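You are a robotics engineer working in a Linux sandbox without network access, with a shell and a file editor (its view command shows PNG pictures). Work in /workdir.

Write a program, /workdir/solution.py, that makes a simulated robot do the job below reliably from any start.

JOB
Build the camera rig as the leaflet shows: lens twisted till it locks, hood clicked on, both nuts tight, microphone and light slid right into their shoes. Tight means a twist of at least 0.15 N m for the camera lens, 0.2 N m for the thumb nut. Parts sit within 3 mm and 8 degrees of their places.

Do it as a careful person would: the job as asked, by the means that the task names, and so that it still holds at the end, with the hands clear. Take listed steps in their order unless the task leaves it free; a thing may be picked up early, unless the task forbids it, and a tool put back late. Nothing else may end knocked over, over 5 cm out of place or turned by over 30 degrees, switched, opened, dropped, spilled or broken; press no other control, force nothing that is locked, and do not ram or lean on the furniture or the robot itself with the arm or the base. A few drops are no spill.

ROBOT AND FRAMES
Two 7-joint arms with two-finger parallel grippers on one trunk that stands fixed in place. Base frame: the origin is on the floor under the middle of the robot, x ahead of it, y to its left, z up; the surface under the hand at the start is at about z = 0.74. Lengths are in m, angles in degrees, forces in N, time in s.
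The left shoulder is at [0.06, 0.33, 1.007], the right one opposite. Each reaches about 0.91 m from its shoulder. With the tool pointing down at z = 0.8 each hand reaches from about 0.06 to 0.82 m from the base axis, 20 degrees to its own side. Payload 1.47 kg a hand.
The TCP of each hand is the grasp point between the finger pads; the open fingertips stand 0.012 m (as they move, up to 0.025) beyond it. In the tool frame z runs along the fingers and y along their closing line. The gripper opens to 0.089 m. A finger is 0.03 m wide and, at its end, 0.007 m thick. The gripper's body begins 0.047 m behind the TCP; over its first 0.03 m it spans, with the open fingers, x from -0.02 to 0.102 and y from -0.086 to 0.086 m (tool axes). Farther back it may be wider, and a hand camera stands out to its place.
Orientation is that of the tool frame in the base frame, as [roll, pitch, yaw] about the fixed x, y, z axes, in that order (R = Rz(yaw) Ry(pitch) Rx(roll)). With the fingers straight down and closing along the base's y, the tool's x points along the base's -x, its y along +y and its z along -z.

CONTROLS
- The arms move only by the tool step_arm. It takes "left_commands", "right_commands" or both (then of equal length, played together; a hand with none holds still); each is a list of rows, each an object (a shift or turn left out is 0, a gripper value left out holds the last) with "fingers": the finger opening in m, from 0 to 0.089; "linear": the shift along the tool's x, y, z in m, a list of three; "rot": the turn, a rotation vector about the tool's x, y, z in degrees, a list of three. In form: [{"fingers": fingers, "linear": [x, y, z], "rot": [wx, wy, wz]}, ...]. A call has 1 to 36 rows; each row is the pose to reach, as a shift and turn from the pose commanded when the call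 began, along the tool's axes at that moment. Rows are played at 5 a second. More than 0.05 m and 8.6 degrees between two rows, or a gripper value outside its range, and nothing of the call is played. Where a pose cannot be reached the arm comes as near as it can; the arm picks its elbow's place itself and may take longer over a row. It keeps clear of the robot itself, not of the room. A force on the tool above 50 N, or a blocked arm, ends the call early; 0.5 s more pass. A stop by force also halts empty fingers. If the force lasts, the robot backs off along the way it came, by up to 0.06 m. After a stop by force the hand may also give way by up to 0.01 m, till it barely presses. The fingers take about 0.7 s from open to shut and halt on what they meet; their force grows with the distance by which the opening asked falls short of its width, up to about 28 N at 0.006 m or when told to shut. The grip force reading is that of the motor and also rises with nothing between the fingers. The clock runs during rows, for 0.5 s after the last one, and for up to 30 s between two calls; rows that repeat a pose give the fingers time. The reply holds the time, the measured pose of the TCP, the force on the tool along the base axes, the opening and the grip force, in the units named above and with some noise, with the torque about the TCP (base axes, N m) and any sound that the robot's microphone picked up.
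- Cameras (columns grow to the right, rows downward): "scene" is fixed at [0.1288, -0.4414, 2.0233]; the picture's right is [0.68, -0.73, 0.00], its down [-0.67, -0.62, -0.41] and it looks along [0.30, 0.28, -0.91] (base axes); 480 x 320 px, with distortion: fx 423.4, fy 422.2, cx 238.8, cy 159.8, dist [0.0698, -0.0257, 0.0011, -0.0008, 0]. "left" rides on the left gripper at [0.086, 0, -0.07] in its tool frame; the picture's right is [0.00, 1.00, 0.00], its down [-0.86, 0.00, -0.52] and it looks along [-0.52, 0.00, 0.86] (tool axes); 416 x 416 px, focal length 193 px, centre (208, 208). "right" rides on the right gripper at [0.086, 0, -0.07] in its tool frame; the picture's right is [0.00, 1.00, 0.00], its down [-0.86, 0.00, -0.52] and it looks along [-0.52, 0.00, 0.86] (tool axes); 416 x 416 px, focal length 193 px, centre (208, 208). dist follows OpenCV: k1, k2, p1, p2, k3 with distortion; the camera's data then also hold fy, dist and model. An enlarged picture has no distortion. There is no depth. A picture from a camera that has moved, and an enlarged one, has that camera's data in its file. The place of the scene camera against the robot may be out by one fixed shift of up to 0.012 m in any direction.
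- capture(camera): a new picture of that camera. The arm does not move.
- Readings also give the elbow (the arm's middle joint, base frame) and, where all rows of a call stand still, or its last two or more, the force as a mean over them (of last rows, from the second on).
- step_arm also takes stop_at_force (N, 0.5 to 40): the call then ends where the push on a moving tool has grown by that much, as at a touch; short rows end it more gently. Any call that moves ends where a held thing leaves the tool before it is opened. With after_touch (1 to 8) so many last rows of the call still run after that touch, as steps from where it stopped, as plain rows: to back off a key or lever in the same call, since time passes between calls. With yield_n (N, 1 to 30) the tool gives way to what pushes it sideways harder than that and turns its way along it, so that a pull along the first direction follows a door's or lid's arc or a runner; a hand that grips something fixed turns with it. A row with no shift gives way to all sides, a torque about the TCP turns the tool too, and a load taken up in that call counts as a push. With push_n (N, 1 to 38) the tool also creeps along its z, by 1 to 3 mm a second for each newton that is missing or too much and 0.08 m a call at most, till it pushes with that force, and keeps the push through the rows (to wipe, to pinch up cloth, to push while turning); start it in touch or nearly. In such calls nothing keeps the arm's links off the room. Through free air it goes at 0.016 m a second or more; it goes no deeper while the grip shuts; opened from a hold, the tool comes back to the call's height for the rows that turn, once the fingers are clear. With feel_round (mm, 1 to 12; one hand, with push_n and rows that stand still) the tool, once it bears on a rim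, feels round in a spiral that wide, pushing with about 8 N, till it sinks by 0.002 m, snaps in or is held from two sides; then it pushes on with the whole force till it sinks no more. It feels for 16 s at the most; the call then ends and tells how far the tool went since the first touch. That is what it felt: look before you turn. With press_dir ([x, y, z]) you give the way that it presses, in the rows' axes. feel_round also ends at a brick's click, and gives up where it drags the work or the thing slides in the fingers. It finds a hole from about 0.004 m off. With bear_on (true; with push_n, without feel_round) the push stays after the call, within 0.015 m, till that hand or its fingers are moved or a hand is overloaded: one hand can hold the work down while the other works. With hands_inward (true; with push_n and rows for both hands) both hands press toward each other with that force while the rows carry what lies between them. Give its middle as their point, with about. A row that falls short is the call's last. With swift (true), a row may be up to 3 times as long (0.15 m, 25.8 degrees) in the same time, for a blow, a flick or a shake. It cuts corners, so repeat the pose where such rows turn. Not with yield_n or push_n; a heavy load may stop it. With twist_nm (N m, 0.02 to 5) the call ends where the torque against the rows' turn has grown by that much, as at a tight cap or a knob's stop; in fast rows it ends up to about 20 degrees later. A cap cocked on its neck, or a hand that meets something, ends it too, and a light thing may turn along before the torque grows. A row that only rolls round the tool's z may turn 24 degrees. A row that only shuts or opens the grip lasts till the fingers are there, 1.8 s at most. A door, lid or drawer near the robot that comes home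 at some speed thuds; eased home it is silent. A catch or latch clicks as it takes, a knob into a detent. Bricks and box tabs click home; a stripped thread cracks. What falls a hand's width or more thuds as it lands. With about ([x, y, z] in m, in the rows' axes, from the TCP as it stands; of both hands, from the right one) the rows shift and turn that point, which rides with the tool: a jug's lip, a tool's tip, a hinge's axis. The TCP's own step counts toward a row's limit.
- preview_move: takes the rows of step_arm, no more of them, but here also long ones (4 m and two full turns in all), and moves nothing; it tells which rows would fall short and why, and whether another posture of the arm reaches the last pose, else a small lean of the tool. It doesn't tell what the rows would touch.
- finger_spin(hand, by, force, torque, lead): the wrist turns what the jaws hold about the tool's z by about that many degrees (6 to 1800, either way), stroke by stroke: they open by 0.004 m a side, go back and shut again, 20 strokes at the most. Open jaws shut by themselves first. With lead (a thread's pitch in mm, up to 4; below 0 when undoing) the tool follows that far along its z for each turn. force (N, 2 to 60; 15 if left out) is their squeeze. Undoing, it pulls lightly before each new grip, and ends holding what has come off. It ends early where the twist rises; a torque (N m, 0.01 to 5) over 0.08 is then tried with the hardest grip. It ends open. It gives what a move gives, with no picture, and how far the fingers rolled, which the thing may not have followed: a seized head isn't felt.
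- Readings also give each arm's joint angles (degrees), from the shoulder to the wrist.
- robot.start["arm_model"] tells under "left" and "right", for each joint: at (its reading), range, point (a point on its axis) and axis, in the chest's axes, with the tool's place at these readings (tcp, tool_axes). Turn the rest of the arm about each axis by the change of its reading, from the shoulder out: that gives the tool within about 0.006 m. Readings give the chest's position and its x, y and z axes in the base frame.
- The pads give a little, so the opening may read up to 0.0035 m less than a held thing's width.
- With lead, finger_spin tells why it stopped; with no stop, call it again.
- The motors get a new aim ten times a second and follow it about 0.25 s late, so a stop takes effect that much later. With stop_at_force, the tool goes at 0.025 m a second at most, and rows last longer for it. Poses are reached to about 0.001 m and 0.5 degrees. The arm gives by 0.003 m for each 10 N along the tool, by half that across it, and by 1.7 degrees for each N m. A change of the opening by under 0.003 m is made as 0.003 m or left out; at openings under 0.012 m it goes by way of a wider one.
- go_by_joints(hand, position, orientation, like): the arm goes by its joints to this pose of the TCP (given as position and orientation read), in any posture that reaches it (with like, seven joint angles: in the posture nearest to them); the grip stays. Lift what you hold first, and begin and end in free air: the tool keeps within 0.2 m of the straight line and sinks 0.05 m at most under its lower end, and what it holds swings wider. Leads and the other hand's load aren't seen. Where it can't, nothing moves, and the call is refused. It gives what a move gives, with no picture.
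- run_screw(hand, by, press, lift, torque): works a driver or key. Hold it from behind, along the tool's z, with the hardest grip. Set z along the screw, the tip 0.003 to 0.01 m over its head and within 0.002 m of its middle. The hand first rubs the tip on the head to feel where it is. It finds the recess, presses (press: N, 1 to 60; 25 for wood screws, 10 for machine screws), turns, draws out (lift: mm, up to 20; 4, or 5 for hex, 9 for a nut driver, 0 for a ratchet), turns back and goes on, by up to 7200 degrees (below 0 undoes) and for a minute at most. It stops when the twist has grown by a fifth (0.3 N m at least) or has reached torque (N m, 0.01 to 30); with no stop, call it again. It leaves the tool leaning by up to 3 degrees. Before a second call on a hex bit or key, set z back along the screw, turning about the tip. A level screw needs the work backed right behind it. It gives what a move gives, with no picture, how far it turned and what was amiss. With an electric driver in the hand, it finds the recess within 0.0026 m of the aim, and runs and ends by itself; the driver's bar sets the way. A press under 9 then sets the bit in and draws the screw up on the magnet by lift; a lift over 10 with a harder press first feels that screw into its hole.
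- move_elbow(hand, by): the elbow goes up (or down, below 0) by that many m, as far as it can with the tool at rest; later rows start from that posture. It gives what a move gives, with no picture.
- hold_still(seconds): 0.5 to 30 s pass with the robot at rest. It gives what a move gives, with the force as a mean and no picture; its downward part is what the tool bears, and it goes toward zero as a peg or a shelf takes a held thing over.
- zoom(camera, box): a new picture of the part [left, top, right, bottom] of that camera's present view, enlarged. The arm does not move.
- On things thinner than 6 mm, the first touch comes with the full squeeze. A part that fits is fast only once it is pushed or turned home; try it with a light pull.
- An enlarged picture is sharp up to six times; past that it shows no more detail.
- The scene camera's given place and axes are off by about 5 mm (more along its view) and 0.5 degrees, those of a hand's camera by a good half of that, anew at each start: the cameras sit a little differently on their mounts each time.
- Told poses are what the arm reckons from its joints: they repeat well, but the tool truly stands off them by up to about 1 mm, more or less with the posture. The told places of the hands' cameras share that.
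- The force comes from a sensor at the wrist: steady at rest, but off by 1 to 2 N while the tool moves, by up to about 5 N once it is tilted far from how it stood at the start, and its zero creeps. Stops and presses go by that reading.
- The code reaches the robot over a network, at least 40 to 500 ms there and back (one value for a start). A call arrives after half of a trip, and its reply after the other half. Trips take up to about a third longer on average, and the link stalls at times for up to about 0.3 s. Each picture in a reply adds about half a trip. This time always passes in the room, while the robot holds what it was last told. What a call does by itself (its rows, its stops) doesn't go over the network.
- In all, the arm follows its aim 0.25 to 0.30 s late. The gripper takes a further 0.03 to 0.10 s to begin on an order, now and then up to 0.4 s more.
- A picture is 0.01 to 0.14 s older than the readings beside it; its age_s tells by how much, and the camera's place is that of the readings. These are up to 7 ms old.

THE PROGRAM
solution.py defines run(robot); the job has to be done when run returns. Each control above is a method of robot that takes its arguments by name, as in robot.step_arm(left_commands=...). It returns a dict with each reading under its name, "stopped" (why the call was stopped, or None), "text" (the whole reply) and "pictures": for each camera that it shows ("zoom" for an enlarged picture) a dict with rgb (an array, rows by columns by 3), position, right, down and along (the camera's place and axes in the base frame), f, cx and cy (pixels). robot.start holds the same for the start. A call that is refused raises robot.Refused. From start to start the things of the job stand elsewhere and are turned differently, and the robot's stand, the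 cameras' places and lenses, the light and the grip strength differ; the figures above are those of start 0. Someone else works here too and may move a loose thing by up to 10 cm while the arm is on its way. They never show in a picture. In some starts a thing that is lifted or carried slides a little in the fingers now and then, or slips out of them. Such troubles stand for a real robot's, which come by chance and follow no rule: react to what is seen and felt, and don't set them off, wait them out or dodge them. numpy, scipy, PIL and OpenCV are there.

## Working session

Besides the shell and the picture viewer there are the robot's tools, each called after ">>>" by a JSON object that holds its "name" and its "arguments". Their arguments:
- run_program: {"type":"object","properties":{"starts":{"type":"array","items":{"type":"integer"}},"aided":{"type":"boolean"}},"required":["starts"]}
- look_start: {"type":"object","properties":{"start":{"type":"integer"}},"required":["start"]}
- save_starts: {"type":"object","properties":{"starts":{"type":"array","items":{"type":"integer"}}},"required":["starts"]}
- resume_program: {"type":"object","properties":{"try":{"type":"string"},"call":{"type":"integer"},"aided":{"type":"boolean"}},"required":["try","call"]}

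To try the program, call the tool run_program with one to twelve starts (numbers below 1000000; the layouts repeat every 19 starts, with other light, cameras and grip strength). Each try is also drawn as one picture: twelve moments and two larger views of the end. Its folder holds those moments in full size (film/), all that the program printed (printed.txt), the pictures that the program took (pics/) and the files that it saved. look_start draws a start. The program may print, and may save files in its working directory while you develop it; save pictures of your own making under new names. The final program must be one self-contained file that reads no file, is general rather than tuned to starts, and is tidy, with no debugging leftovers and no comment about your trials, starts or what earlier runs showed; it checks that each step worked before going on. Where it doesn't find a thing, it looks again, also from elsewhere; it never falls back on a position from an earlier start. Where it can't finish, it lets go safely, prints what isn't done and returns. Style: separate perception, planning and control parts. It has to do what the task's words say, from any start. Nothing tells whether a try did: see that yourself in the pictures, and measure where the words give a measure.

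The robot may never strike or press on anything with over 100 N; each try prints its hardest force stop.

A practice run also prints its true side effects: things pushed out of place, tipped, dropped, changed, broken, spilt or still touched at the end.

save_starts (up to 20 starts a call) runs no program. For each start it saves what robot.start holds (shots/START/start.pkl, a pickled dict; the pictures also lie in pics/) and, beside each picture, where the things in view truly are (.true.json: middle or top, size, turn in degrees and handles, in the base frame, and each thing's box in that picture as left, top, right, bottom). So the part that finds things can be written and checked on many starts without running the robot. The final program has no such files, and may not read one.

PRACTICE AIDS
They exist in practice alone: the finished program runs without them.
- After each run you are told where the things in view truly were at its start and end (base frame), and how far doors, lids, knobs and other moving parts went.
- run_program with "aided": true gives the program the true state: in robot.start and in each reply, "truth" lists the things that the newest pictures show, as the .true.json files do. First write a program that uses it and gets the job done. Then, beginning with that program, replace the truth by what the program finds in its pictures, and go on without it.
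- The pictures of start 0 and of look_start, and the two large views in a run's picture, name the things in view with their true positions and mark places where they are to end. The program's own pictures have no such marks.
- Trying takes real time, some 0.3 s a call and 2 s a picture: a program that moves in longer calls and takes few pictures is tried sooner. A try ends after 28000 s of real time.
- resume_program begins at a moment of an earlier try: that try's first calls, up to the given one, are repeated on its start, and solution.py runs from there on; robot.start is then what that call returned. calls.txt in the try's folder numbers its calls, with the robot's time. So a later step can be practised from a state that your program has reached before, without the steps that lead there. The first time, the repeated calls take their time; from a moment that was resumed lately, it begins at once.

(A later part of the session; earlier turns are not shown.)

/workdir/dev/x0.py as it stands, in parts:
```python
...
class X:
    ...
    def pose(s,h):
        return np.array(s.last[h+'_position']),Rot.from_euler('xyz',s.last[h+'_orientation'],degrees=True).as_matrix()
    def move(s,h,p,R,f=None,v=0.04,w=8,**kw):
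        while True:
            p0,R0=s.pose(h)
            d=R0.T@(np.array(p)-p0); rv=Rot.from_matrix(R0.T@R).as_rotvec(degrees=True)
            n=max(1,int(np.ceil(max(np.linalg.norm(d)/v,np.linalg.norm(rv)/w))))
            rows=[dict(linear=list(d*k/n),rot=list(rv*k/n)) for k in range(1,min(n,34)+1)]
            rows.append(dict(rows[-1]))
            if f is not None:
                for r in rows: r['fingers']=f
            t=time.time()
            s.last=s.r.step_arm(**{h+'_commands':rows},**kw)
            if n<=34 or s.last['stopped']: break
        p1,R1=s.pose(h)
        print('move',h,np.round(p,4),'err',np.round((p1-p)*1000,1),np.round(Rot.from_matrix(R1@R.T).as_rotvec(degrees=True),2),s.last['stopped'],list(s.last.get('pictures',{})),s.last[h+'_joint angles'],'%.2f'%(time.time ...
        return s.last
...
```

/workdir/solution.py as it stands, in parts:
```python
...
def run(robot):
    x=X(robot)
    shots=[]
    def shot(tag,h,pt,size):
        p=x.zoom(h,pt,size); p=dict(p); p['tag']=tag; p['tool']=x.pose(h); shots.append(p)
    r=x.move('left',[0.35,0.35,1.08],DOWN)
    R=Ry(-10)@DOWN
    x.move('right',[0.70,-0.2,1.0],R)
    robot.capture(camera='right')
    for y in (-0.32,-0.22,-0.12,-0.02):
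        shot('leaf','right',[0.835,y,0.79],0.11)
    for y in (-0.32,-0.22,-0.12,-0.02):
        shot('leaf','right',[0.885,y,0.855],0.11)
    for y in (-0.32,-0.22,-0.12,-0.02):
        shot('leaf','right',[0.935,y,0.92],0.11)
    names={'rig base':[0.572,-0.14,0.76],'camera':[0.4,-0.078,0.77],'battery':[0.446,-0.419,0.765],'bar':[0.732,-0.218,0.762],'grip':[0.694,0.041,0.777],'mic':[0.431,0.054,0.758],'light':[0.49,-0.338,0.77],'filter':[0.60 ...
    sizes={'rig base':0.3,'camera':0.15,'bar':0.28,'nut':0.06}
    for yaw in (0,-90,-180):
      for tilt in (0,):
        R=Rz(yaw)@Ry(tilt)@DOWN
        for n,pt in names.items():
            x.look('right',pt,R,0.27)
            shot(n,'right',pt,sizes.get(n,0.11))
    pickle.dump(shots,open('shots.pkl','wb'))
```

View /workdir/pics/m.png

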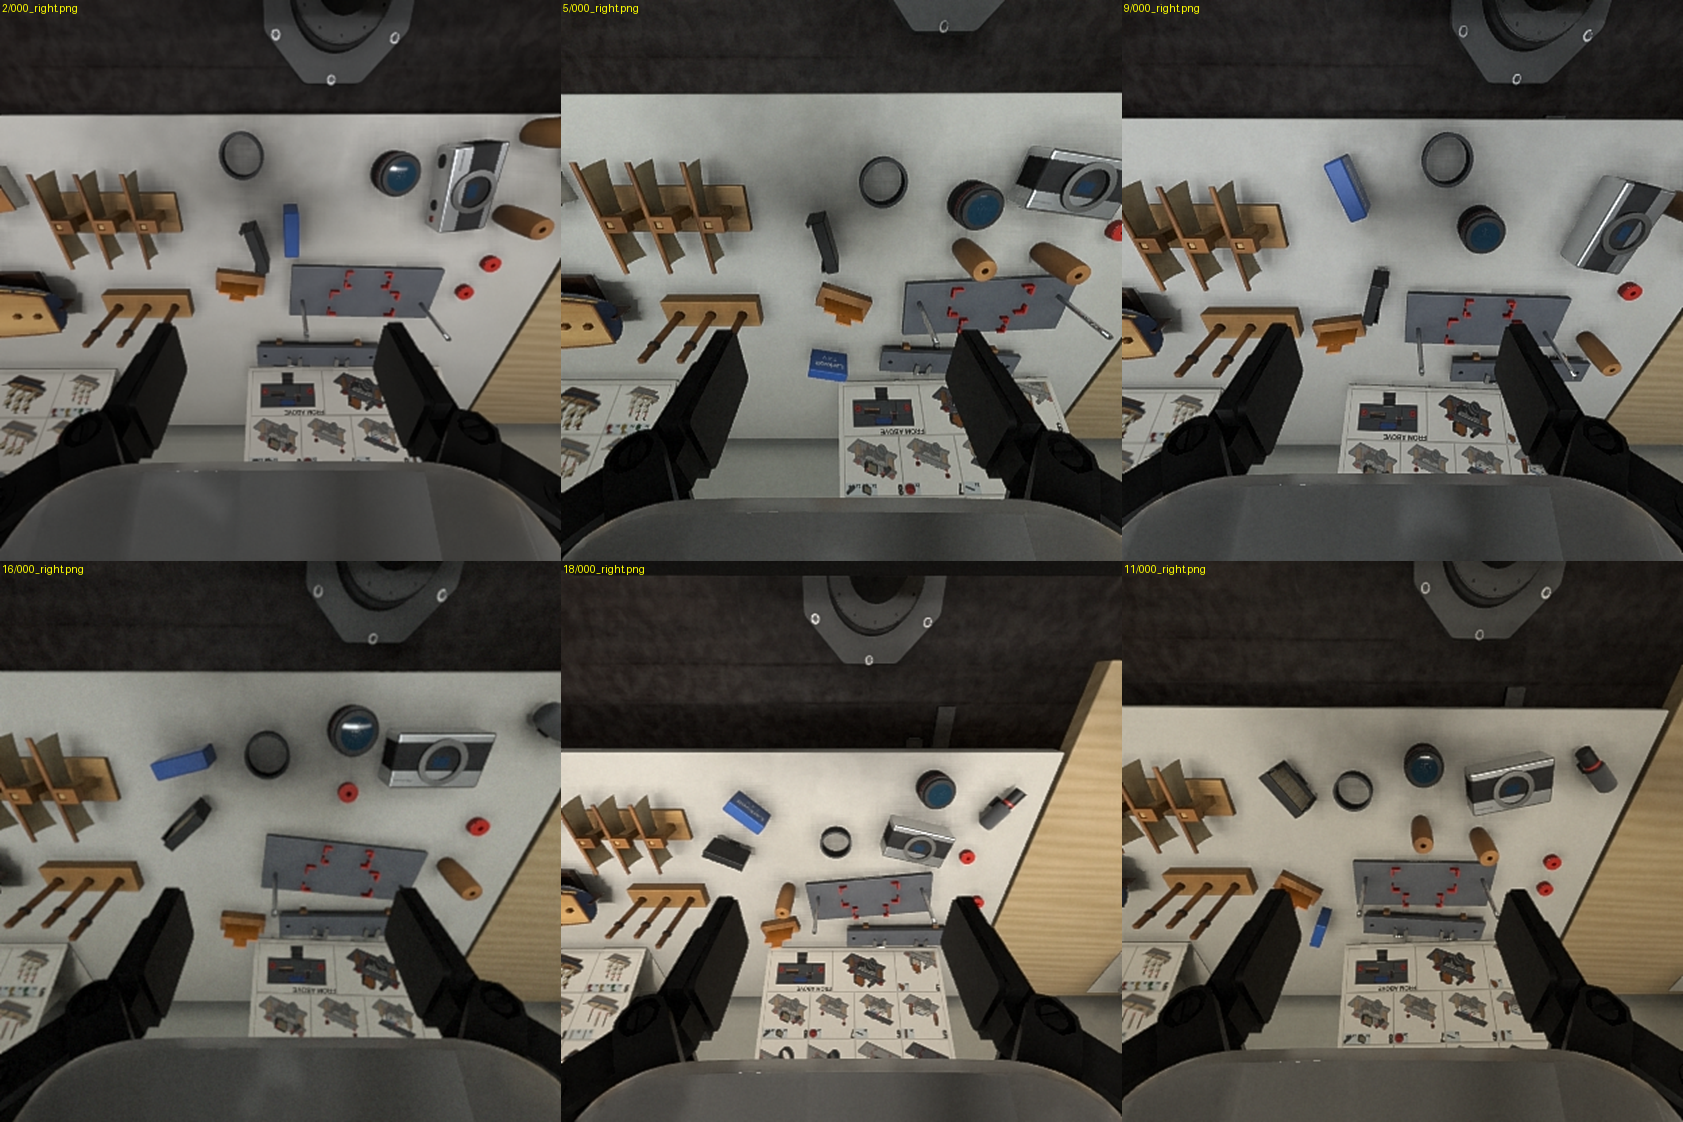

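```bash
mkdir -p /workdir/src; cd /workdir; cat > src/00_head.py <<'EOF'
"""Builds the camera rig of the leaflet, step by step, with two arms and their hand cameras.

Parts of this file: geometry, models of the things, perception, planning, control, the job.
Lengths are in metres, angles in degrees, poses are 4 x 4 matrices.
"""
import itertools

import cv2
import numpy as np
from scipy import ndimage
from scipy.spatial.transform import Rotation

MM = 0.001
TABLE_Z = 0.74
HANDS = ("left", "right")
EX, EY, EZ = np.eye(3)


# ======================================================================================
# Geometry
# ======================================================================================

def unit(v):
    v = np.asarray(v, float)
    return v / np.maximum(np.linalg.norm(v, axis=-1, keepdims=True), 1e-12)


def pose(rotation=None, position=None):
    t = np.eye(4)
    if rotation is not None:
        t[:3, :3] = rotation
    if position is not None:
        t[:3, 3] = position
    return t


def shift(x=0.0, y=0.0, z=0.0):
    return pose(position=(x, y, z))


def turn(axis, degrees):
    return pose(cv2.Rodrigues(unit(axis) * np.radians(degrees))[0])


def turn_about(point, axis, degrees):
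    return shift(*point) @ turn(axis, degrees) @ shift(*-np.asarray(point))


def inverse(t):
    return pose(t[:3, :3].T, -t[:3, :3].T @ t[:3, 3])


def apply(t, points):
    return np.asarray(points) @ t[:3, :3].T + t[:3, 3]


def rotation_vector(t):
    return Rotation.from_matrix(t[:3, :3]).as_rotvec(degrees=True)


def small_motion(v):
    """The pose for a shift v[:3] and a rotation vector v[3:] in radians."""
    return pose(cv2.Rodrigues(np.array(v[3:6], float))[0], v[:3])


def difference(a, b):
    """Distance and angle between two poses."""
    return np.linalg.norm(a[:3, 3] - b[:3, 3]), np.linalg.norm(rotation_vector(inverse(a) @ b))


def blend(a, b, s):
    step = Rotation.from_rotvec(s * rotation_vector(inverse(a) @ b), degrees=True).as_matrix()
    return pose(a[:3, :3] @ step, (1 - s) * a[:3, 3] + s * b[:3, 3])


def flat_pose(x, y, yaw, z=TABLE_Z):
    return shift(x, y, z) @ turn(EZ, yaw)


def yaw_of(t):
    return np.degrees(np.arctan2(t[1, 0], t[0, 0]))


def wrap(angle, period=360.0):
    return (angle + period / 2) % period - period / 2


def frame(y_axis, z_axis, position=(0, 0, 0)):
    z = unit(z_axis)
    x = unit(np.cross(y_axis, z))
    return pose(np.column_stack([x, np.cross(z, x), z]), position)


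def raised(t, height):
    return shift(z=height) @ t


def other(hand):
    return "left" if hand == "right" else "right"

EOF
cat > src/40_kin.py <<'EOF'

# ======================================================================================
# Planning: arm kinematics
# ======================================================================================

def rotations(axis, angles):
    """A stack of rotations about the y axis (1) or the z axis (2); angles in radians."""
    c, s = np.cos(angles), np.sin(angles)
    r = np.zeros(np.shape(angles) + (3, 3))
    i, j = (2, 0) if axis == 1 else (0, 1)
    r[..., axis, axis] = 1
    r[..., i, i] = r[..., j, j] = c
    r[..., j, i], r[..., i, j] = s, -s
    return r


class Kinematics:
    """Forward and closed-form inverse kinematics of one arm; the last joint is the free one."""

    UPPER = np.array([0.0525, 0, 0.293])
    FORE = np.array([-0.0775, 0, 0.3425])
    HAND = np.array([-0.076, 0, 0.2468])
    TOOL = np.diag([-1.0, -1.0, 1.0])

    def __init__(self, start, hand):
        model = start["arm_model"][hand]
        self.shoulder = np.array(start["chest position"]) + model["point"][0]
        self.limits = np.array(model["range"], float)
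        self.side = 1.0 if hand == "left" else -1.0
        self.signs = np.where(np.arange(7) % 2 == 0, np.sign(model["axis"][0][2]), 1.0)

    def forward(self, joints):
        """The tool's pose, and the places of the shoulder, the elbow and the wrist."""
        q = np.radians(joints) * self.signs
        r = rotations(2, q[0]) @ rotations(1, q[1]) @ rotations(2, q[2])
        elbow = self.shoulder + r @ self.UPPER
        r = r @ rotations(1, q[3])
        wrist = elbow + r @ self.FORE
        r = r @ rotations(2, q[4]) @ rotations(1, q[5])
        tool = pose(r @ rotations(2, q[6]) @ self.TOOL, wrist + r @ self.HAND)
        return tool, np.array([self.shoulder, elbow, wrist])

    def postures(self, tool):
        """All postures that reach a pose, and how awkward each is."""
        q7 = np.radians(np.arange(-172.0, 173.0, 2.0))
        r6 = tool[:3, :3] @ self.TOOL @ rotations(2, -q7)
        span = tool[:3, 3] - r6 @ self.HAND - self.shoulder
        a, b = np.linalg.norm(self.UPPER), np.linalg.norm(self.FORE)
        bend = (np.sum(span ** 2, 1) - a * a - b * b) / (2 * a * b)
        keep = np.abs(bend) < 0.985
        q7, r6, u, bend = q7[keep], r6[keep], unit(span[keep]), np.arccos(bend[keep])
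        q4 = bend + np.arctan2(*self.UPPER[::2]) - np.arctan2(*self.FORE[::2])
        r4 = rotations(1, q4)
        u3 = unit(self.UPPER + r4 @ self.FORE)
        v3 = np.cross(EY, u3)
        along, across = np.sum(r4[:, :, 2] * u3, 1), np.sum(r4[:, :, 2] * v3, 1)
        y6 = r6[:, :, 1]
        lean = np.sum(y6 * u, 1)
        e1 = unit(y6 - lean[:, None] * u)
        c = -along * lean / (across * np.sqrt(np.maximum(1 - lean ** 2, 1e-12)))
        s = np.sqrt(np.maximum(1 - c ** 2, 0))
        found, costs = [], []
        for way in (1, -1):
            v = c[:, None] * e1 + way * s[:, None] * np.cross(u, e1)
            r3 = np.stack([u, v, np.cross(u, v)], 2) @ np.stack([u3, v3, np.cross(u3, v3)], 1)
            wrist = np.swapaxes(r3 @ r4, 1, 2) @ r6
            q5 = np.arctan2(-wrist[:, 0, 1], wrist[:, 1, 1])
            q6 = np.arctan2(-wrist[:, 2, 0], wrist[:, 2, 2])
            level = unit(np.cross(EZ, u))
            swivel = np.degrees(np.arctan2(r3[:, 2, 1], np.sum(r3[:, :, 1] * level, 1)))
            for flip in (1, -1):
                q2 = flip * np.arccos(np.clip(r3[:, 2, 2], -1, 1))
                q1 = np.arctan2(flip * r3[:, 1, 2], flip * r3[:, 0, 2])
                q3 = np.arctan2(flip * r3[:, 2, 1], -flip * r3[:, 2, 0])
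                q = np.degrees(np.column_stack([q1, q2, q3, q4, q5, q6, q7])) * self.signs
                room = np.minimum(q - self.limits[:, 0], self.limits[:, 1] - q)
                good = (np.abs(c) < 1) & (room.min(1) > 4) & (np.abs(swivel) < 100)
                cost = (((swivel + self.side * 10) / 50) ** 2 + (q[:, 2] / 130) ** 2 + (q[:, 4] / 130) ** 2
                        + np.sum((np.maximum(35 - room, 0) / 20) ** 2, 1)
                        + (np.maximum(35 - np.degrees(bend), 0) / 15) ** 2
                        + (np.maximum(20 - q[:, 5], 0) / 40) ** 2)
                found.append(q[good])
                costs.append(cost[good])
        return np.vstack(found), np.concatenate(costs)

    def best(self, tool, near=None, weight=1.0):
        """The most comfortable posture for a pose and its cost; None if there is none."""
        q, cost = self.postures(tool)
        if not len(q):
            return None, np.inf
        moved = 0 if near is None else weight * np.sum(((q - near) / 150) ** 2, 1)
        k = np.argmin(cost + moved)
        return q[k], cost[k]

EOF
cat > build.py <<'EOF'
import sys,glob
def build(extra=None,out='solution.py',upto='99'):
    s=''.join(open(f).read() for f in sorted(glob.glob('/workdir/src/*.py')) if f.split('/')[-1][:2]<=upto)
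    for e in extra or []: s+='\n'+open(e).read()
    open('/workdir/'+out,'w').write(s.rstrip()+'\n')
if __name__=='__main__':
    build(sys.argv[1:])
    build(out='lib.py')
EOF
python3 build.py; python3 - <<'EOF'
from lib import *
import pickle,time
np.set_printoptions(precision=3,suppress=True,linewidth=200)
S=pickle.load(open('shots/0/start.pkl','rb'))
for h in HANDS:
    K=Kinematics(S,h)
    T,P=K.forward(S[h+'_joint angles']); print(T[:3,3],S[h+'_position'],P[1],S[h+'_elbow'])
    t=time.time();q,c=K.postures(T);print(len(q),time.time()-t,max(difference(K.forward(x)[0],T)[0] for x in q),max(difference(K.forward(x)[0],T)[1] for x in q))
    b=K.best(T);print(b,K.forward(b[0])[1][1])
EOF
```

```text
[0.387 0.064 1.084] [0.3866, 0.0635, 1.0833] [0.054 0.33  1.305] [0.054, 0.33, 1.3049]
99 0.0011932849884033203 4.793364605007606e-16 6.092611984570162e-14
(array([  56.785,  -11.439,  -15.622,  109.482,   -3.059,   81.681, -138.   ]), np.float64(0.03423069425669353)) [0.067 0.345 1.304]
[ 0.425 -0.292  1.049] [0.4255, -0.2918, 1.0492] [ 0.034 -0.459  1.274] [0.034, -0.4589, 1.2741]
158 0.0008673667907714844 4.577566798522237e-16 5.4377755552644596e-14
(array([  71.025,  -37.754,  -48.489,  123.256,  -27.4  ,   84.664, -148.   ]), np.float64(0.5150037601927848)) [ 0.048 -0.486  1.26 ]
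```

```bash
cd /workdir; cat > dev/x1.py <<'EOF'

import time, pickle
np.set_printoptions(precision=4,suppress=True,linewidth=200)
DOWN=pose(np.diag([-1.,1,-1]))
CAM=pose(np.array([[0,-0.8559,-0.5172],[1,0,0],[0,-0.5172,0.8559]]),[0.0864,0,-0.0697])
class X:
    def __init__(s,robot):
        s.r=robot; s.last=robot.start; s.shots=[]
        import copy
        s.K={h:Kinematics(robot.start if 'arm_model' in robot.start else START0,h) for h in HANDS}
    def pose(s,h):
        return pose(Rotation.from_euler('xyz',s.last[h+'_orientation'],degrees=True).as_matrix(),s.last[h+'_position'])
    def q(s,h): return np.array(s.last[h+'_joint angles'])
    def rep(s,tag,h,T=None):
        L=s.last;P=s.pose(h)
        e='' if T is None else 'err %s %s'%(np.round((P[:3,3]-T[:3,3])*1000,1),np.round(rotation_vector(P@inverse(T)),1))
        print(tag,h,'t',L['t'],P[:3,3],e,'F',L[h+'_force'],L[h+'_ft_torque'],'gap',L[h+'_finger_gap'],L[h+'_gripper_force'],L['stopped'] or '',[k for k in L['text'].split('\n') if not k.startswith(('left','right','chest','t:'))] or '')
    def path(s,h,Ts,f=None,pad=1,tag='path',**kw):
        T0=inverse(s.pose(h))
        rows=[]
        for T in list(Ts)+[Ts[-1]]*pad:
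            d=T0@T
            rows.append(dict(linear=[float(a) for a in d[:3,3]],rot=[float(a) for a in rotation_vector(d)]))
            if f is not None: rows[-1]['fingers']=f
        s.last=s.r.step_arm(**{h+'_commands':rows},**kw)
        if tag: s.rep(tag,h,Ts[-1])
        return s.last
    def move(s,h,T,f=None,v=0.03,w=7,tag='move',**kw):
        while True:
            T0=s.pose(h); d,a=difference(T0,T)
            n=max(1,int(np.ceil(max(d/v,a/w))))
            s.path(h,[blend(T0,T,k/n) for k in range(1,min(n,34)+1)],f,tag=tag,**kw)
            if n<=34 or s.last['stopped']: return s.last
    def fine(s,h,T):
        s.move(h,T,tag=None);s.hold(0.5);s.move(h,T,tag='fine')
    def hold(s,t=0.5):
        s.last=s.r.hold_still(seconds=t)
    def grip(s,h,f,n=3):
        s.last=s.r.step_arm(**{h+'_commands':[dict(fingers=f)]*n}); s.rep('grip',h)
    def go(s,h,T,tag='go'):
        q,c=s.K[h].best(T,s.q(h),0.3)
        if q is None: print('no ik',h,T[:3,3]); return False
        try:
            s.last=s.r.go_by_joints(hand=h,position=[float(a) for a in T[:3,3]],orientation=[float(a) for a in Rotation.from_matrix(T[:3,:3]).as_euler('xyz',degrees=True)],like=[float(a) for a in q])
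        except s.r.Refused as e:
            print('refused',h,T[:3,3],q,e); return False
        if tag: s.rep(tag,h,T); print('   dq',np.round(s.q(h)-q,1),q.round())
        return True
    def lookpose(s,pt,R,dist):
        T=R.copy(); T[:3,3]=np.array(pt)-R[:3,:3]@(CAM[:3,3]+CAM[:3,2]*dist); return T
    def zoom(s,h,pt,size,tag=''):
        c=apply(inverse(s.pose(h)@CAM),pt)
        u,v=208+193*c[:2]/c[2]
        r=min(208,max(35,193*size/c[2]/2))
        u=np.clip(u,r,416-r);v=np.clip(v,r,416-r)
        L=s.r.zoom(camera=h,box=[int(u-r),int(v-r),int(u-r)+int(2*r),int(v-r)+int(2*r)])
        return s.keep(L['pictures']['zoom'],h,tag,L)
    def keep(s,p,h,tag,L):
        p=dict(p);p.update(tag=tag,hand=h,tools={k:s.pose(k) for k in HANDS},gaps={k:s.last[k+'_finger_gap'] for k in HANDS},truth=L.get('truth'),q={k:s.q(k) for k in HANDS})
        s.shots.append(p); return p
    def cap(s,h,tag=''):
        L=s.r.capture(camera=h); return s.keep(L['pictures'][h],h,tag,L)
    def save(s): pickle.dump(s.shots,open('shots.pkl','wb'))
EOF
cat > dev/e1.py <<'EOF'
def run(robot):
    x=X(robot)
    x.go('right',shift(0.4,-0.3,1.0)@DOWN)
    for k in range(3):
        x.hold(); x.rep('hold','right')
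    print(x.last.keys()); print(robot.capture(camera='right').keys())
    x.move('right',shift(0.4,-0.2,1.0)@DOWN)
    for k in range(3):
        x.hold(); x.rep('hold','right')
    x.move('right',shift(0.4,-0.3,1.0)@DOWN)
    # left gripper seen by the right camera
    L0=shift(0.42,0.05,1.0)
    Rr=frame([1,0,0],[0,1,0])
    if Rr[2,0]<0: Rr=Rr@turn(EZ,180)
    Rr=Rr@turn(EY,31)
    print(Rr, (Rr@CAM)[:3,2])
    x.go('left',L0@turn(EZ,-90)@DOWN)
    x.go('right',x.lookpose([0.42,0.05,1.06],Rr,0.30)); x.hold()
    for yaw in (-90,0,90):
        x.go('left',L0@turn(EZ,yaw)@DOWN)
        for g in ((0.089,0.06,0.03,0.0) if yaw==90 else (0.089,0.0)):
            x.grip('left',g); x.hold()
            x.zoom('right',[0.42,0.05,1.04],0.2,f'{yaw} {g}')
        x.cap('right')
    for g in (0.089,0.06,0.03,0.0):
        x.grip('left',g); x.hold()
        x.cap('left')
    x.save()
EOF
cat > dev/show.py <<'EOF'
import sys,pickle,numpy as np
from PIL import Image,ImageDraw
def sheet(ims,tags,cols,out='/workdir/pics/m.png',gamma=0.7,scale=1):
    ims=[Image.fromarray((255*(np.asarray(i)/255.)**gamma).astype(np.uint8)) for i in ims]
    ims=[i.resize((int(i.width*scale),int(i.height*scale)),Image.BICUBIC) for i in ims]
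    w=max(i.width for i in ims);h=max(i.height for i in ims)
    M=Image.new('RGB',(w*cols,h*((len(ims)+cols-1)//cols)));d=ImageDraw.Draw(M)
    for k,i in enumerate(ims):
        M.paste(i,(k%cols*w,k//cols*h)); d.text((k%cols*w+2,k//cols*h+2),str(tags[k]),fill=(255,255,0))
    M.save(out)
if __name__=='__main__':
    import glob
    d=glob.glob(f'/workdir/runs/{sys.argv[1]}_*')[0]
    S=pickle.load(open(d+'/shots.pkl','rb'))
    idx=eval(sys.argv[4]) if len(sys.argv)>4 else range(len(S))
    sheet([S[i]['rgb'] for i in idx],[f"{i} {S[i]['tag']}" for i in idx],int(sys.argv[2]),scale=float(sys.argv[3]))
EOF
python3 build.py dev/x1.py dev/e1.py
```

```text
(no output)
```

>>> {"name": "run_program", "arguments": {"starts": [0], "aided": true}}

```text
start 0: the program ran to its end; ended at 68 s after 55 calls; force stops 0; side effects: none; picture: runs/006_start0/film.png
truly, at the start (base frame, m): rig base middle [0.572, -0.14, 0.793], turned -99.0 degrees; video camera middle [0.4, -0.078, 0.765], turned -86.0 degrees; battery pack middle [0.446, -0.419, 0.765], turned 166.0 degrees; top bar middle [0.732, -0.218, 0.762], turned -79.0 degrees; wooden grip middle [0.694, 0.041, 0.777], turned -29.0 degrees; wooden grip middle [0.355, 0.119, 0.777], turned -145.0 degrees; shotgun microphone middle [0.431, 0.054, 0.758], turned -16.0 degrees; video light middle [0.49, -0.338, 0.77], turned -176.0 degrees; amber filter middle [0.605, -0.397, 0.774], turned -74.0 degrees; camera lens middle [0.429, -0.186, 0.764], turned -81.0 degrees; lens hood middle [0.396, -0.28, 0.751], turned -34.0 degrees; thumb nut middle [0.58, 0.087, 0.747], turned -43.0 degrees; thumb nut middle [0.497, 0.06, 0.747], turned 124.0 degrees; large sail middle [0.455, -0.508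, 0.784], turned -90.0 degrees; filter block middle [0.604, -0.397, 0.749], turned -74.0 degrees; large sail middle [0.455, -0.563, 0.784], turned -90.0 degrees
truly, at the end (base frame, m): rig base middle [0.572, -0.14, 0.793], turned -99.0 degrees; video camera middle [0.4, -0.078, 0.765], turned -86.0 degrees; battery pack middle [0.446, -0.419, 0.765], turned 166.0 degrees; top bar middle [0.732, -0.218, 0.762], turned -79.0 degrees; wooden grip middle [0.694, 0.041, 0.777], turned -29.0 degrees; wooden grip middle [0.355, 0.119, 0.777], turned -145.0 degrees; shotgun microphone middle [0.431, 0.054, 0.758], turned -16.0 degrees; video light middle [0.49, -0.338, 0.77], turned -176.0 degrees; amber filter middle [0.605, -0.397, 0.774], turned -74.0 degrees; camera lens middle [0.429, -0.186, 0.764], turned -81.0 degrees; lens hood middle [0.396, -0.28, 0.751], turned -34.0 degrees; thumb nut middle [0.58, 0.087, 0.747], turned -43.0 degrees; thumb nut middle [0.497, 0.06, 0.747], turned 124.0 degrees; large sail middle [0.455, -0.508, 0.784], turned -90.0 degrees; large sail middle [0.455, -0.563, 0.784], turned -90.0 degrees; filter block middle [0.604, -0.397, 0.749], turned -74.0 degrees
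[0.0, 0.2, -0.3] [-0.03, -0.01, 0.0] gap 0.0888 0.1  
move right t 11.8 [ 0.3996 -0.3004  0.9996] err [-0.4 -0.4 -0.4] [-0.   0.1 -0. ] F [-0.3, 0.1, 0.0] [-0.01, -0.04, 0.01] gap 0.0888 0.1  
[[ 0.      1.      0.      0.    ]
 [-0.515   0.      0.8572  0.    ]
 [ 0.8572  0.      0.515   0.    ]
 [ 0.      0.      0.      1.    ]] [ 0.      1.     -0.0025]
go left t 17.9 [0.4199 0.0497 0.9998] err [-0.1 -0.3 -0.2] [ 0.1 -0.1  0.1] F [0.1, 0.0, 0.0] [0.01, 0.03, 0.0] gap 0.0888 0.1  
   dq [-11.   -0.1  10.8  -0.1   0.6   0.   -0.4] [ 40.  -4.  -2. 116.  -0.  68. 128.]
refused right [ 0.42   -0.1458  1.0226] [ -50.7715   28.8501   40.7347  140.0635   82.397   106.0771 -158.    ] it found no way there; nothing moved
go left t 20.4 [0.4199 0.0497 1.    ] err [-0.1 -0.3  0. ] [ 0.1 -0.1  0.1] F [0.2, 0.0, 0.1] [0.01, 0.02, 0.0] gap 0.0888 0.0  
   dq [-11.   -0.1  10.8  -0.1   0.6   0.   -0.4] [ 40.  -4.  -2. 116.  -0.  68. 128.]
grip left t 21.7 [0.4199 0.0497 1.    ]  F [0.0, 0.0, 0.1] [0.0, 0.01, 0.0] gap 0.0888 0.1  
grip left t 25.1 [0.4199 0.0497 1.    ]  F [0.1, -0.1, 0.0] [0.01, 0.02, 0.0] gap 0.0 22.7  
go left t 32.9 [0.4195 0.0498 1.0001] err [-0.5 -0.2  0.1] [-0.1 -0.2  0.1] F [0.1, 0.0, -0.2] [-0.01, 0.0, 0.0] gap 0.0 23.0  
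   dq [-6.  -0.2  5.9  0.2  0.4 -0.2 -0.2] [  40.   -4.   -2.  116.   -0.   68. -142.]
grip left t 34.9 [0.4195 0.0498 1.0001]  F [0.0, 0.1, -0.2] [-0.01, 0.0, 0.0] gap 0.0888 0.2  
grip left t 38.2 [0.4195 0.0497 1.0001]  F [0.0, 0.0, -0.2] [-0.01, 0.0, 0.01] gap 0.0 22.8  
go left t 42.5 [0.4201 0.05   1.0001] err [0.1 0.  0.1] [ 0.1 -0.1  0.1] F [0.2, -0.4, -0.1] [0.05, 0.03, -0.01] gap 0.0 22.5  
   dq [-9.4 -0.1  9.2 -0.1  0.5  0.  -0.3] [ 40.  -4.  -2. 116.  -0.  68. -52.]
grip left t 44.4 [0.42   0.05   1.0001]  F [0.3, -0.4, -0.1] [0.06, 0.03, 0.0] gap 0.0888 0.0  
grip left t 47.3 [0.42   0.05   1.0001]  F [0.3, -0.3, 0.0] [0.03, 0.03, 0.01] gap 0.0596 0.0  
grip left t 50.5 [0.42   0.05   1.0001]  F [0.2, -0.3, 0.0] [0.05, 0.04, 0.01] gap 0.0297 0.2  
grip left t 53.6 [0.42   0.05   1.0001]  F [0.1, -0.3, -0.1] [0.06, 0.01, 0.0] gap 0.0 23.4  
grip left t 57.2 [0.42   0.05   1.0001]  F [0.3, -0.4, 0.0] [0.06, 0.03, 0.0] gap 0.0888 0.0  
grip left t 60.3 [0.42   0.05   1.0001]  F [0.2, -0.3, -0.1] [0.04, 0.03, 0.0] gap 0.06 0.2  
grip left t 63.5 [0.42   0.05   1.0001]  F [0.3, -0.2, -0.1] [0.03, 0.03, 0.0] gap 0.0299 0.0  
grip left t 66.6 [0.42   0.05   1.0001]  F [0.2, -0.2, -0.2] [0.04, 0.02, 0.0] gap 0.0 22.6
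```

```bash
cd /workdir; head -12 runs/006_start0/printed.txt | cut -c1-900; cat > dev/e1.py <<'EOF'
def run(robot):
    x=X(robot)
    x.go('right',shift(0.4,-0.35,1.1)@DOWN,None)
    L0=shift(0.42,0.0,0.95)@frame([1,0,0],[0,-1,0])
    if L0[2,0]<0: L0=L0@turn(EZ,180)
    x.go('left',L0)
    for yaw in (90,):
        Rr=turn(EZ,yaw)@turn(EY,15)@DOWN
        x.go('right',x.lookpose([0.42,0.04,0.95],Rr,0.33)); x.hold()
    for roll in (0,90,180):
        x.go('left',L0@turn(EZ,roll),None)
        for g in ((0.089,0.06,0.03,0.0) if roll==180 else (0.089,0.0)):
            x.last=robot.step_arm(left_commands=[dict(fingers=g)]); x.hold()
            x.zoom('right',[0.42,0.03,0.95],0.2,f'{roll} {g}')
        x.cap('right')
    x.save()
EOF
python3 build.py dev/x1.py dev/e1.py
```

```text
go right t 1.1 [ 0.3998 -0.3     0.9999] err [-0.2  0.  -0.1] [-0.  0. -0.] F [-0.1, -0.1, 0.1] [0.01, -0.01, 0.0] gap 0.0888 0.1  
   dq [-1.3  0.8  0.7  0.1  0.9 -0.5 -0.8] [  63.  -41.  -46.  135.  -29.   78. -148.]
hold right t 2.3 [ 0.3998 -0.3     1.    ]  F [-0.2, -0.1, 0.1] [0.02, -0.02, 0.0] gap 0.0888 0.1  
hold right t 3.5 [ 0.3998 -0.3     1.    ]  F [-0.2, -0.1, 0.1] [0.01, -0.02, 0.0] gap 0.0888 0.1  
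hold right t 4.7 [ 0.3998 -0.3     1.    ]  F [0.0, -0.1, 0.2] [0.02, 0.0, 0.01] gap 0.0888 0.1  
dict_keys(['stopped', 'text', 't', 'left_position', 'left_orientation', 'left_force', 'left_mean force', 'left_ft_torque', 'left_finger_gap', 'left_gripper_force', 'left_joint angles', 'left_elbow', 'right_position', 'right_orientation', 'right_force', 'right_mean force', 'right_ft_torque', 'right_finger_gap', 'right_gripper_force', 'right_joint angles', 'right_elbow', 'chest position', 'chest axes', 'truth', 'pictures'])
dict_keys(['stopped', 'text', 'taken', 'truth', 'pictures'])
move right t 6.6 [ 0.4004 -0.1997  1.    ] err [0.4 0.3 0. ] [-0.1  0.1  0. ] F [0.1, -0.1, -0.2] [0.02, 0.0, 0.0] gap 0.0888 0.1  
hold right t 7.8 [ 0.4003 -0.2     0.9999]  F [0.1, 0.1, -0.3] [-0.01, 0.0, -0.01] gap 0.0888 0.0  
hold right t 8.9 [ 0.4003 -0.2     0.9999]  F [0.2, 0.0, -0.3] [-0.01, 0.03, 0.0] gap 0.0888 0.0  
hold right t 10.1 [ 0.4003 -0.2     0.9999]  F [0.0, 0.2, -0.3] [-0.03, -0.01, 0.0] gap 0.0888 0.1  
move right t 11.8 [ 0.3996 -0.3004  0.9996] err [-0.4 -0.4 -0.4] [-0.   0.1 -0. ] F [-0.3, 0.1, 0.0] [-0.01, -0.04, 0.01] gap 0.0888 0.1  
```

>>> {"name": "run_program", "arguments": {"starts": [0]}}

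```text
start 0: the program ran to its end; ended at 44 s after 34 calls; force stops 0; side effects: none; picture: runs/007_start0/film.png
truly, at the start (base frame, m): rig base middle [0.572, -0.14, 0.793], turned -99.0 degrees; video camera middle [0.4, -0.078, 0.765], turned -86.0 degrees; battery pack middle [0.446, -0.419, 0.765], turned 166.0 degrees; top bar middle [0.732, -0.218, 0.762], turned -79.0 degrees; wooden grip middle [0.694, 0.041, 0.777], turned -29.0 degrees; wooden grip middle [0.355, 0.119, 0.777], turned -145.0 degrees; shotgun microphone middle [0.431, 0.054, 0.758], turned -16.0 degrees; video light middle [0.49, -0.338, 0.77], turned -176.0 degrees; amber filter middle [0.605, -0.397, 0.774], turned -74.0 degrees; camera lens middle [0.429, -0.186, 0.764], turned -81.0 degrees; lens hood middle [0.396, -0.28, 0.751], turned -34.0 degrees; thumb nut middle [0.58, 0.087, 0.747], turned -43.0 degrees; thumb nut middle [0.497, 0.06, 0.747], turned 124.0 degrees; large sail middle [0.455, -0.508, 0.784], turned -90.0 degrees; filter block middle [0.604, -0.397, 0.749], turned -74.0 degrees; large sail middle [0.455, -0.563, 0.784], turned -90.0 degrees
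truly, at the end (base frame, m): rig base middle [0.572, -0.14, 0.793], turned -99.0 degrees; video camera middle [0.4, -0.078, 0.765], turned -86.0 degrees; battery pack middle [0.446, -0.419, 0.765], turned 166.0 degrees; top bar middle [0.732, -0.218, 0.762], turned -79.0 degrees; wooden grip middle [0.694, 0.041, 0.777], turned -29.0 degrees; wooden grip middle [0.355, 0.119, 0.777], turned -145.0 degrees; shotgun microphone middle [0.431, 0.054, 0.758], turned -16.0 degrees; video light middle [0.49, -0.338, 0.77], turned -176.0 degrees; amber filter middle [0.605, -0.397, 0.774], turned -74.0 degrees; camera lens middle [0.429, -0.186, 0.764], turned -81.0 degrees; lens hood middle [0.396, -0.28, 0.751], turned -34.0 degrees; thumb nut middle [0.58, 0.087, 0.747], turned -43.0 degrees; thumb nut middle [0.497, 0.06, 0.747], turned 124.0 degrees; bar rest middle [0.732, -0.218, 0.747], turned -79.0 degrees
go left t 4.1 [0.4197 0.0006 0.9494] err [-0.3  0.6 -0.6] [-0. -0.  0.] F [-0.1, 0.0, -0.1] [0.0, 0.01, 0.03] gap 0.0888 0.1  
   dq [-1.3  0.1  1.2 -0.1 -0.3 -0.  -0.1] [  39.   12.  -26.  141.  105.   88. -152.]
go right t 10.6 [0.42   0.0132 1.1771] err [ 0.  -0.5 -0.2] [-0.  -0.1 -0.2] F [-0.4, -0.1, -0.1] [0.02, -0.06, 0.01] gap 0.0888 0.1  
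   dq [ 0.5 -0.2 -0.9  0.5  0.3 -0.3  0. ] [ 52.  23.  -5.  50.  -9. 118. 134.]
```

```bash
cd /workdir; python3 dev/show.py 007 4 1
```

```text
(no output)
```

View /workdir/pics/m.png

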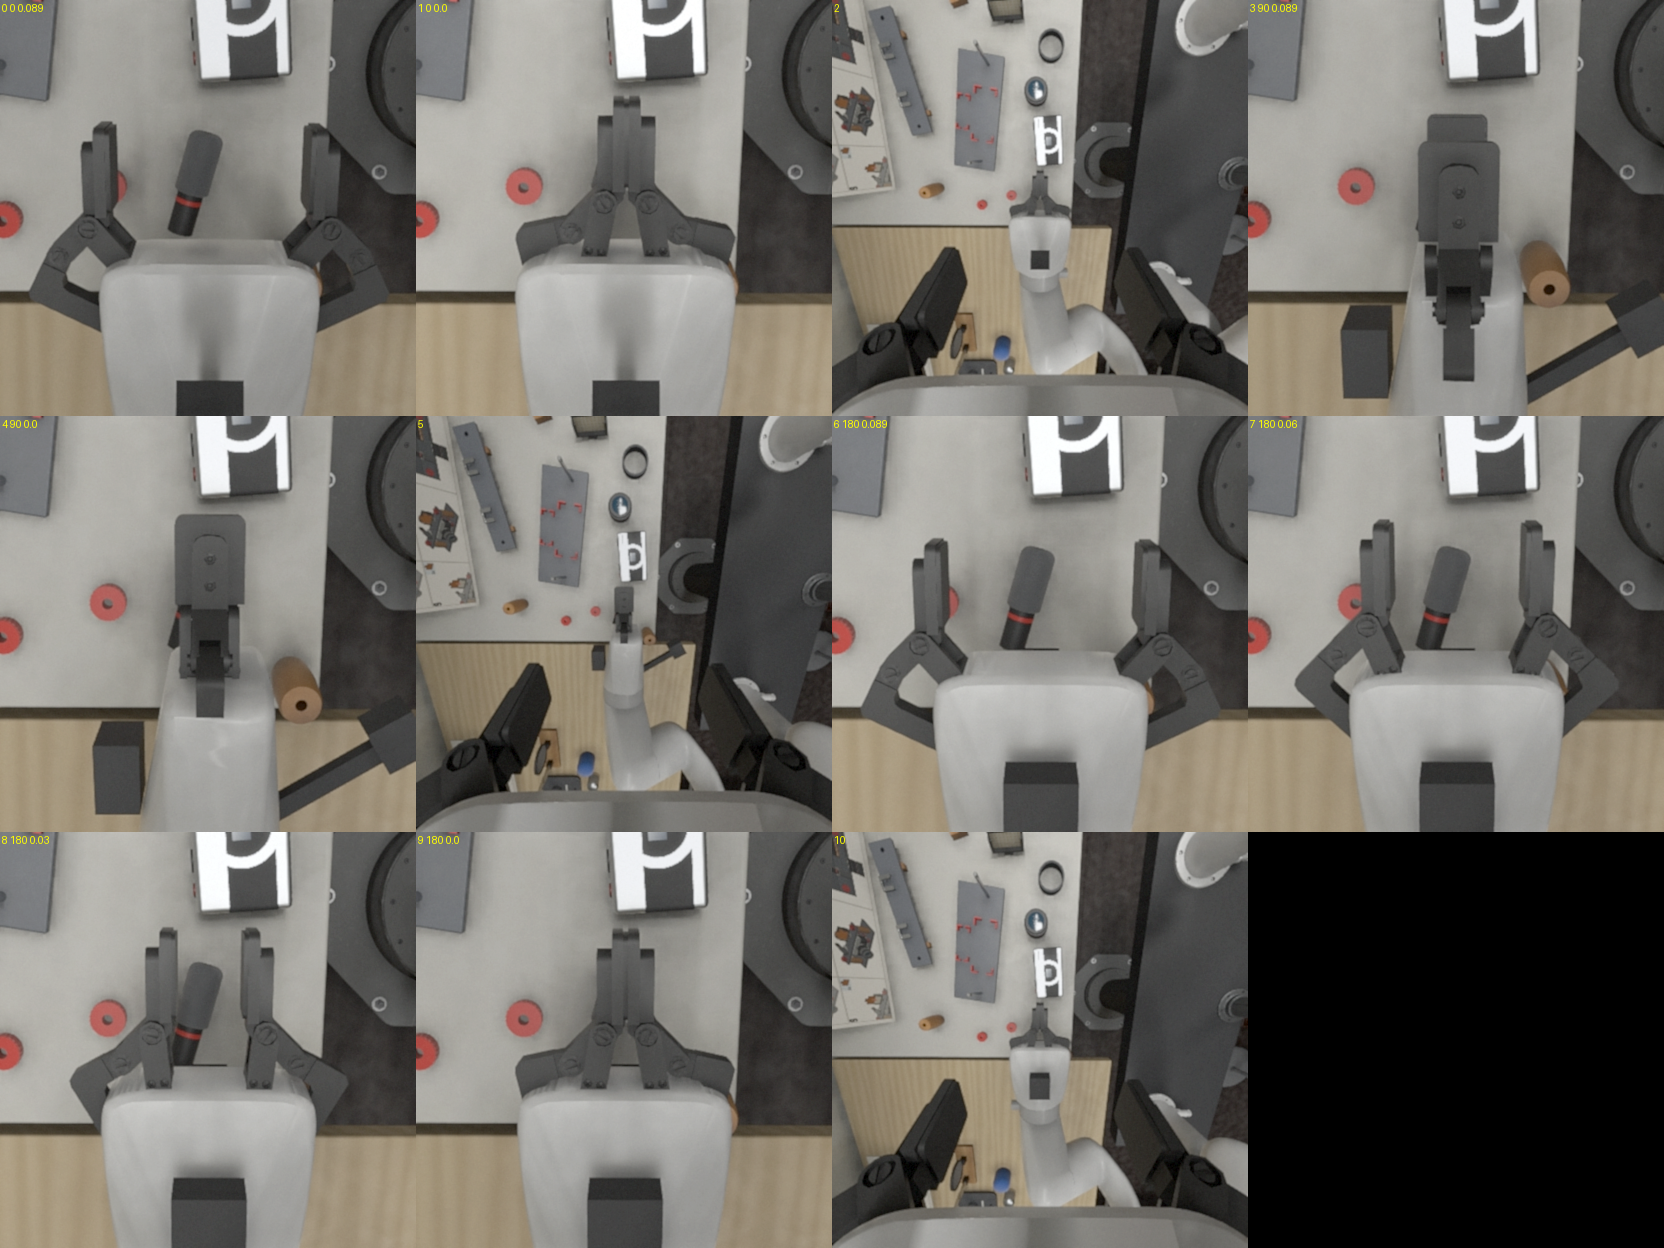

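```bash
cd /workdir; cat > dev/tools.py <<'EOF'
import sys,pickle,glob
sys.path.insert(0,'/workdir'); sys.path.insert(0,'/workdir/dev')
from lib import *
from show import sheet
np.set_printoptions(precision=4,suppress=True,linewidth=200)
def load(n):
    return pickle.load(open(glob.glob(f'/workdir/runs/{n}_*')[0]+'/shots.pkl','rb'))
def told(s):
    return pose(np.column_stack([s['right'],s['down'],s['along']]),s['position'])
def proj(s,P,C=None):
    c=apply(inverse(told(s) if C is None else C),P)
    return c[...,:2]/c[...,2:]*s['f']+[s['cx'],s['cy']]
def rect(s,T,xr,yr,ppm=4,step=10,C=None,gamma=1):
    xs=np.arange(xr[0],xr[1],1/ppm);ys=np.arange(yr[1],yr[0],-1/ppm)
    X,Y=np.meshgrid(xs,ys)
    uv=proj(s,apply(T,np.stack([X,Y,0*X],-1)*MM),C).astype(np.float32)-0.5
    im=cv2.remap(s['rgb'],uv[...,0],uv[...,1],cv2.INTER_CUBIC)
    im=(255*(im/255.)**gamma).astype(np.uint8)
    ov=im.copy()
    for x in range(int(np.ceil(xr[0]/step))*step,int(xr[1]),step):
        u=int(round((x-xr[0])*ppm));cv2.line(ov,(u,0),(u,im.shape[0]),(0,255,0) if x else (255,0,255),1)
    for y in range(int(np.ceil(yr[0]/step))*step,int(yr[1]),step):
        v=int(round((yr[1]-y)*ppm));cv2.line(ov,(0,v),(im.shape[1],v),(0,255,0) if y else (255,0,255),1)
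    im=cv2.addWeighted(im,0.75,ov,0.25,0)
    for x in range(int(np.ceil(xr[0]/step))*step,int(xr[1]),step):
        if x%(2*step)==0: cv2.putText(im,str(x),(int((x-xr[0])*ppm),im.shape[0]-3),0,0.35,(255,255,0))
    for y in range(int(np.ceil(yr[0]/step))*step,int(yr[1]),step):
        if y%(2*step)==0: cv2.putText(im,str(y),(0,int((yr[1]-y)*ppm)),0,0.35,(255,255,0))
    return im
EOF
python3 - <<'EOF'
exec(open('dev/tools.py').read())
S=load('007')
YZ=pose(np.column_stack([EY,EZ,EX]));XZ=pose(np.column_stack([EX,EZ,-EY]))
ims=[rect(S[6],S[6]['tools']['left']@YZ,(-100,100),(-130,40)),rect(S[9],S[9]['tools']['left']@YZ,(-100,100),(-130,40)),rect(S[4],S[4]['tools']['left']@XZ,(-80,120),(-130,40)),rect(S[5],S[5]['tools']['left']@XZ,(-200,200),(-300,40),ppm=2,step=20)]
sheet(ims,'abcd',2)
EOF
```

```text
(no output)
```

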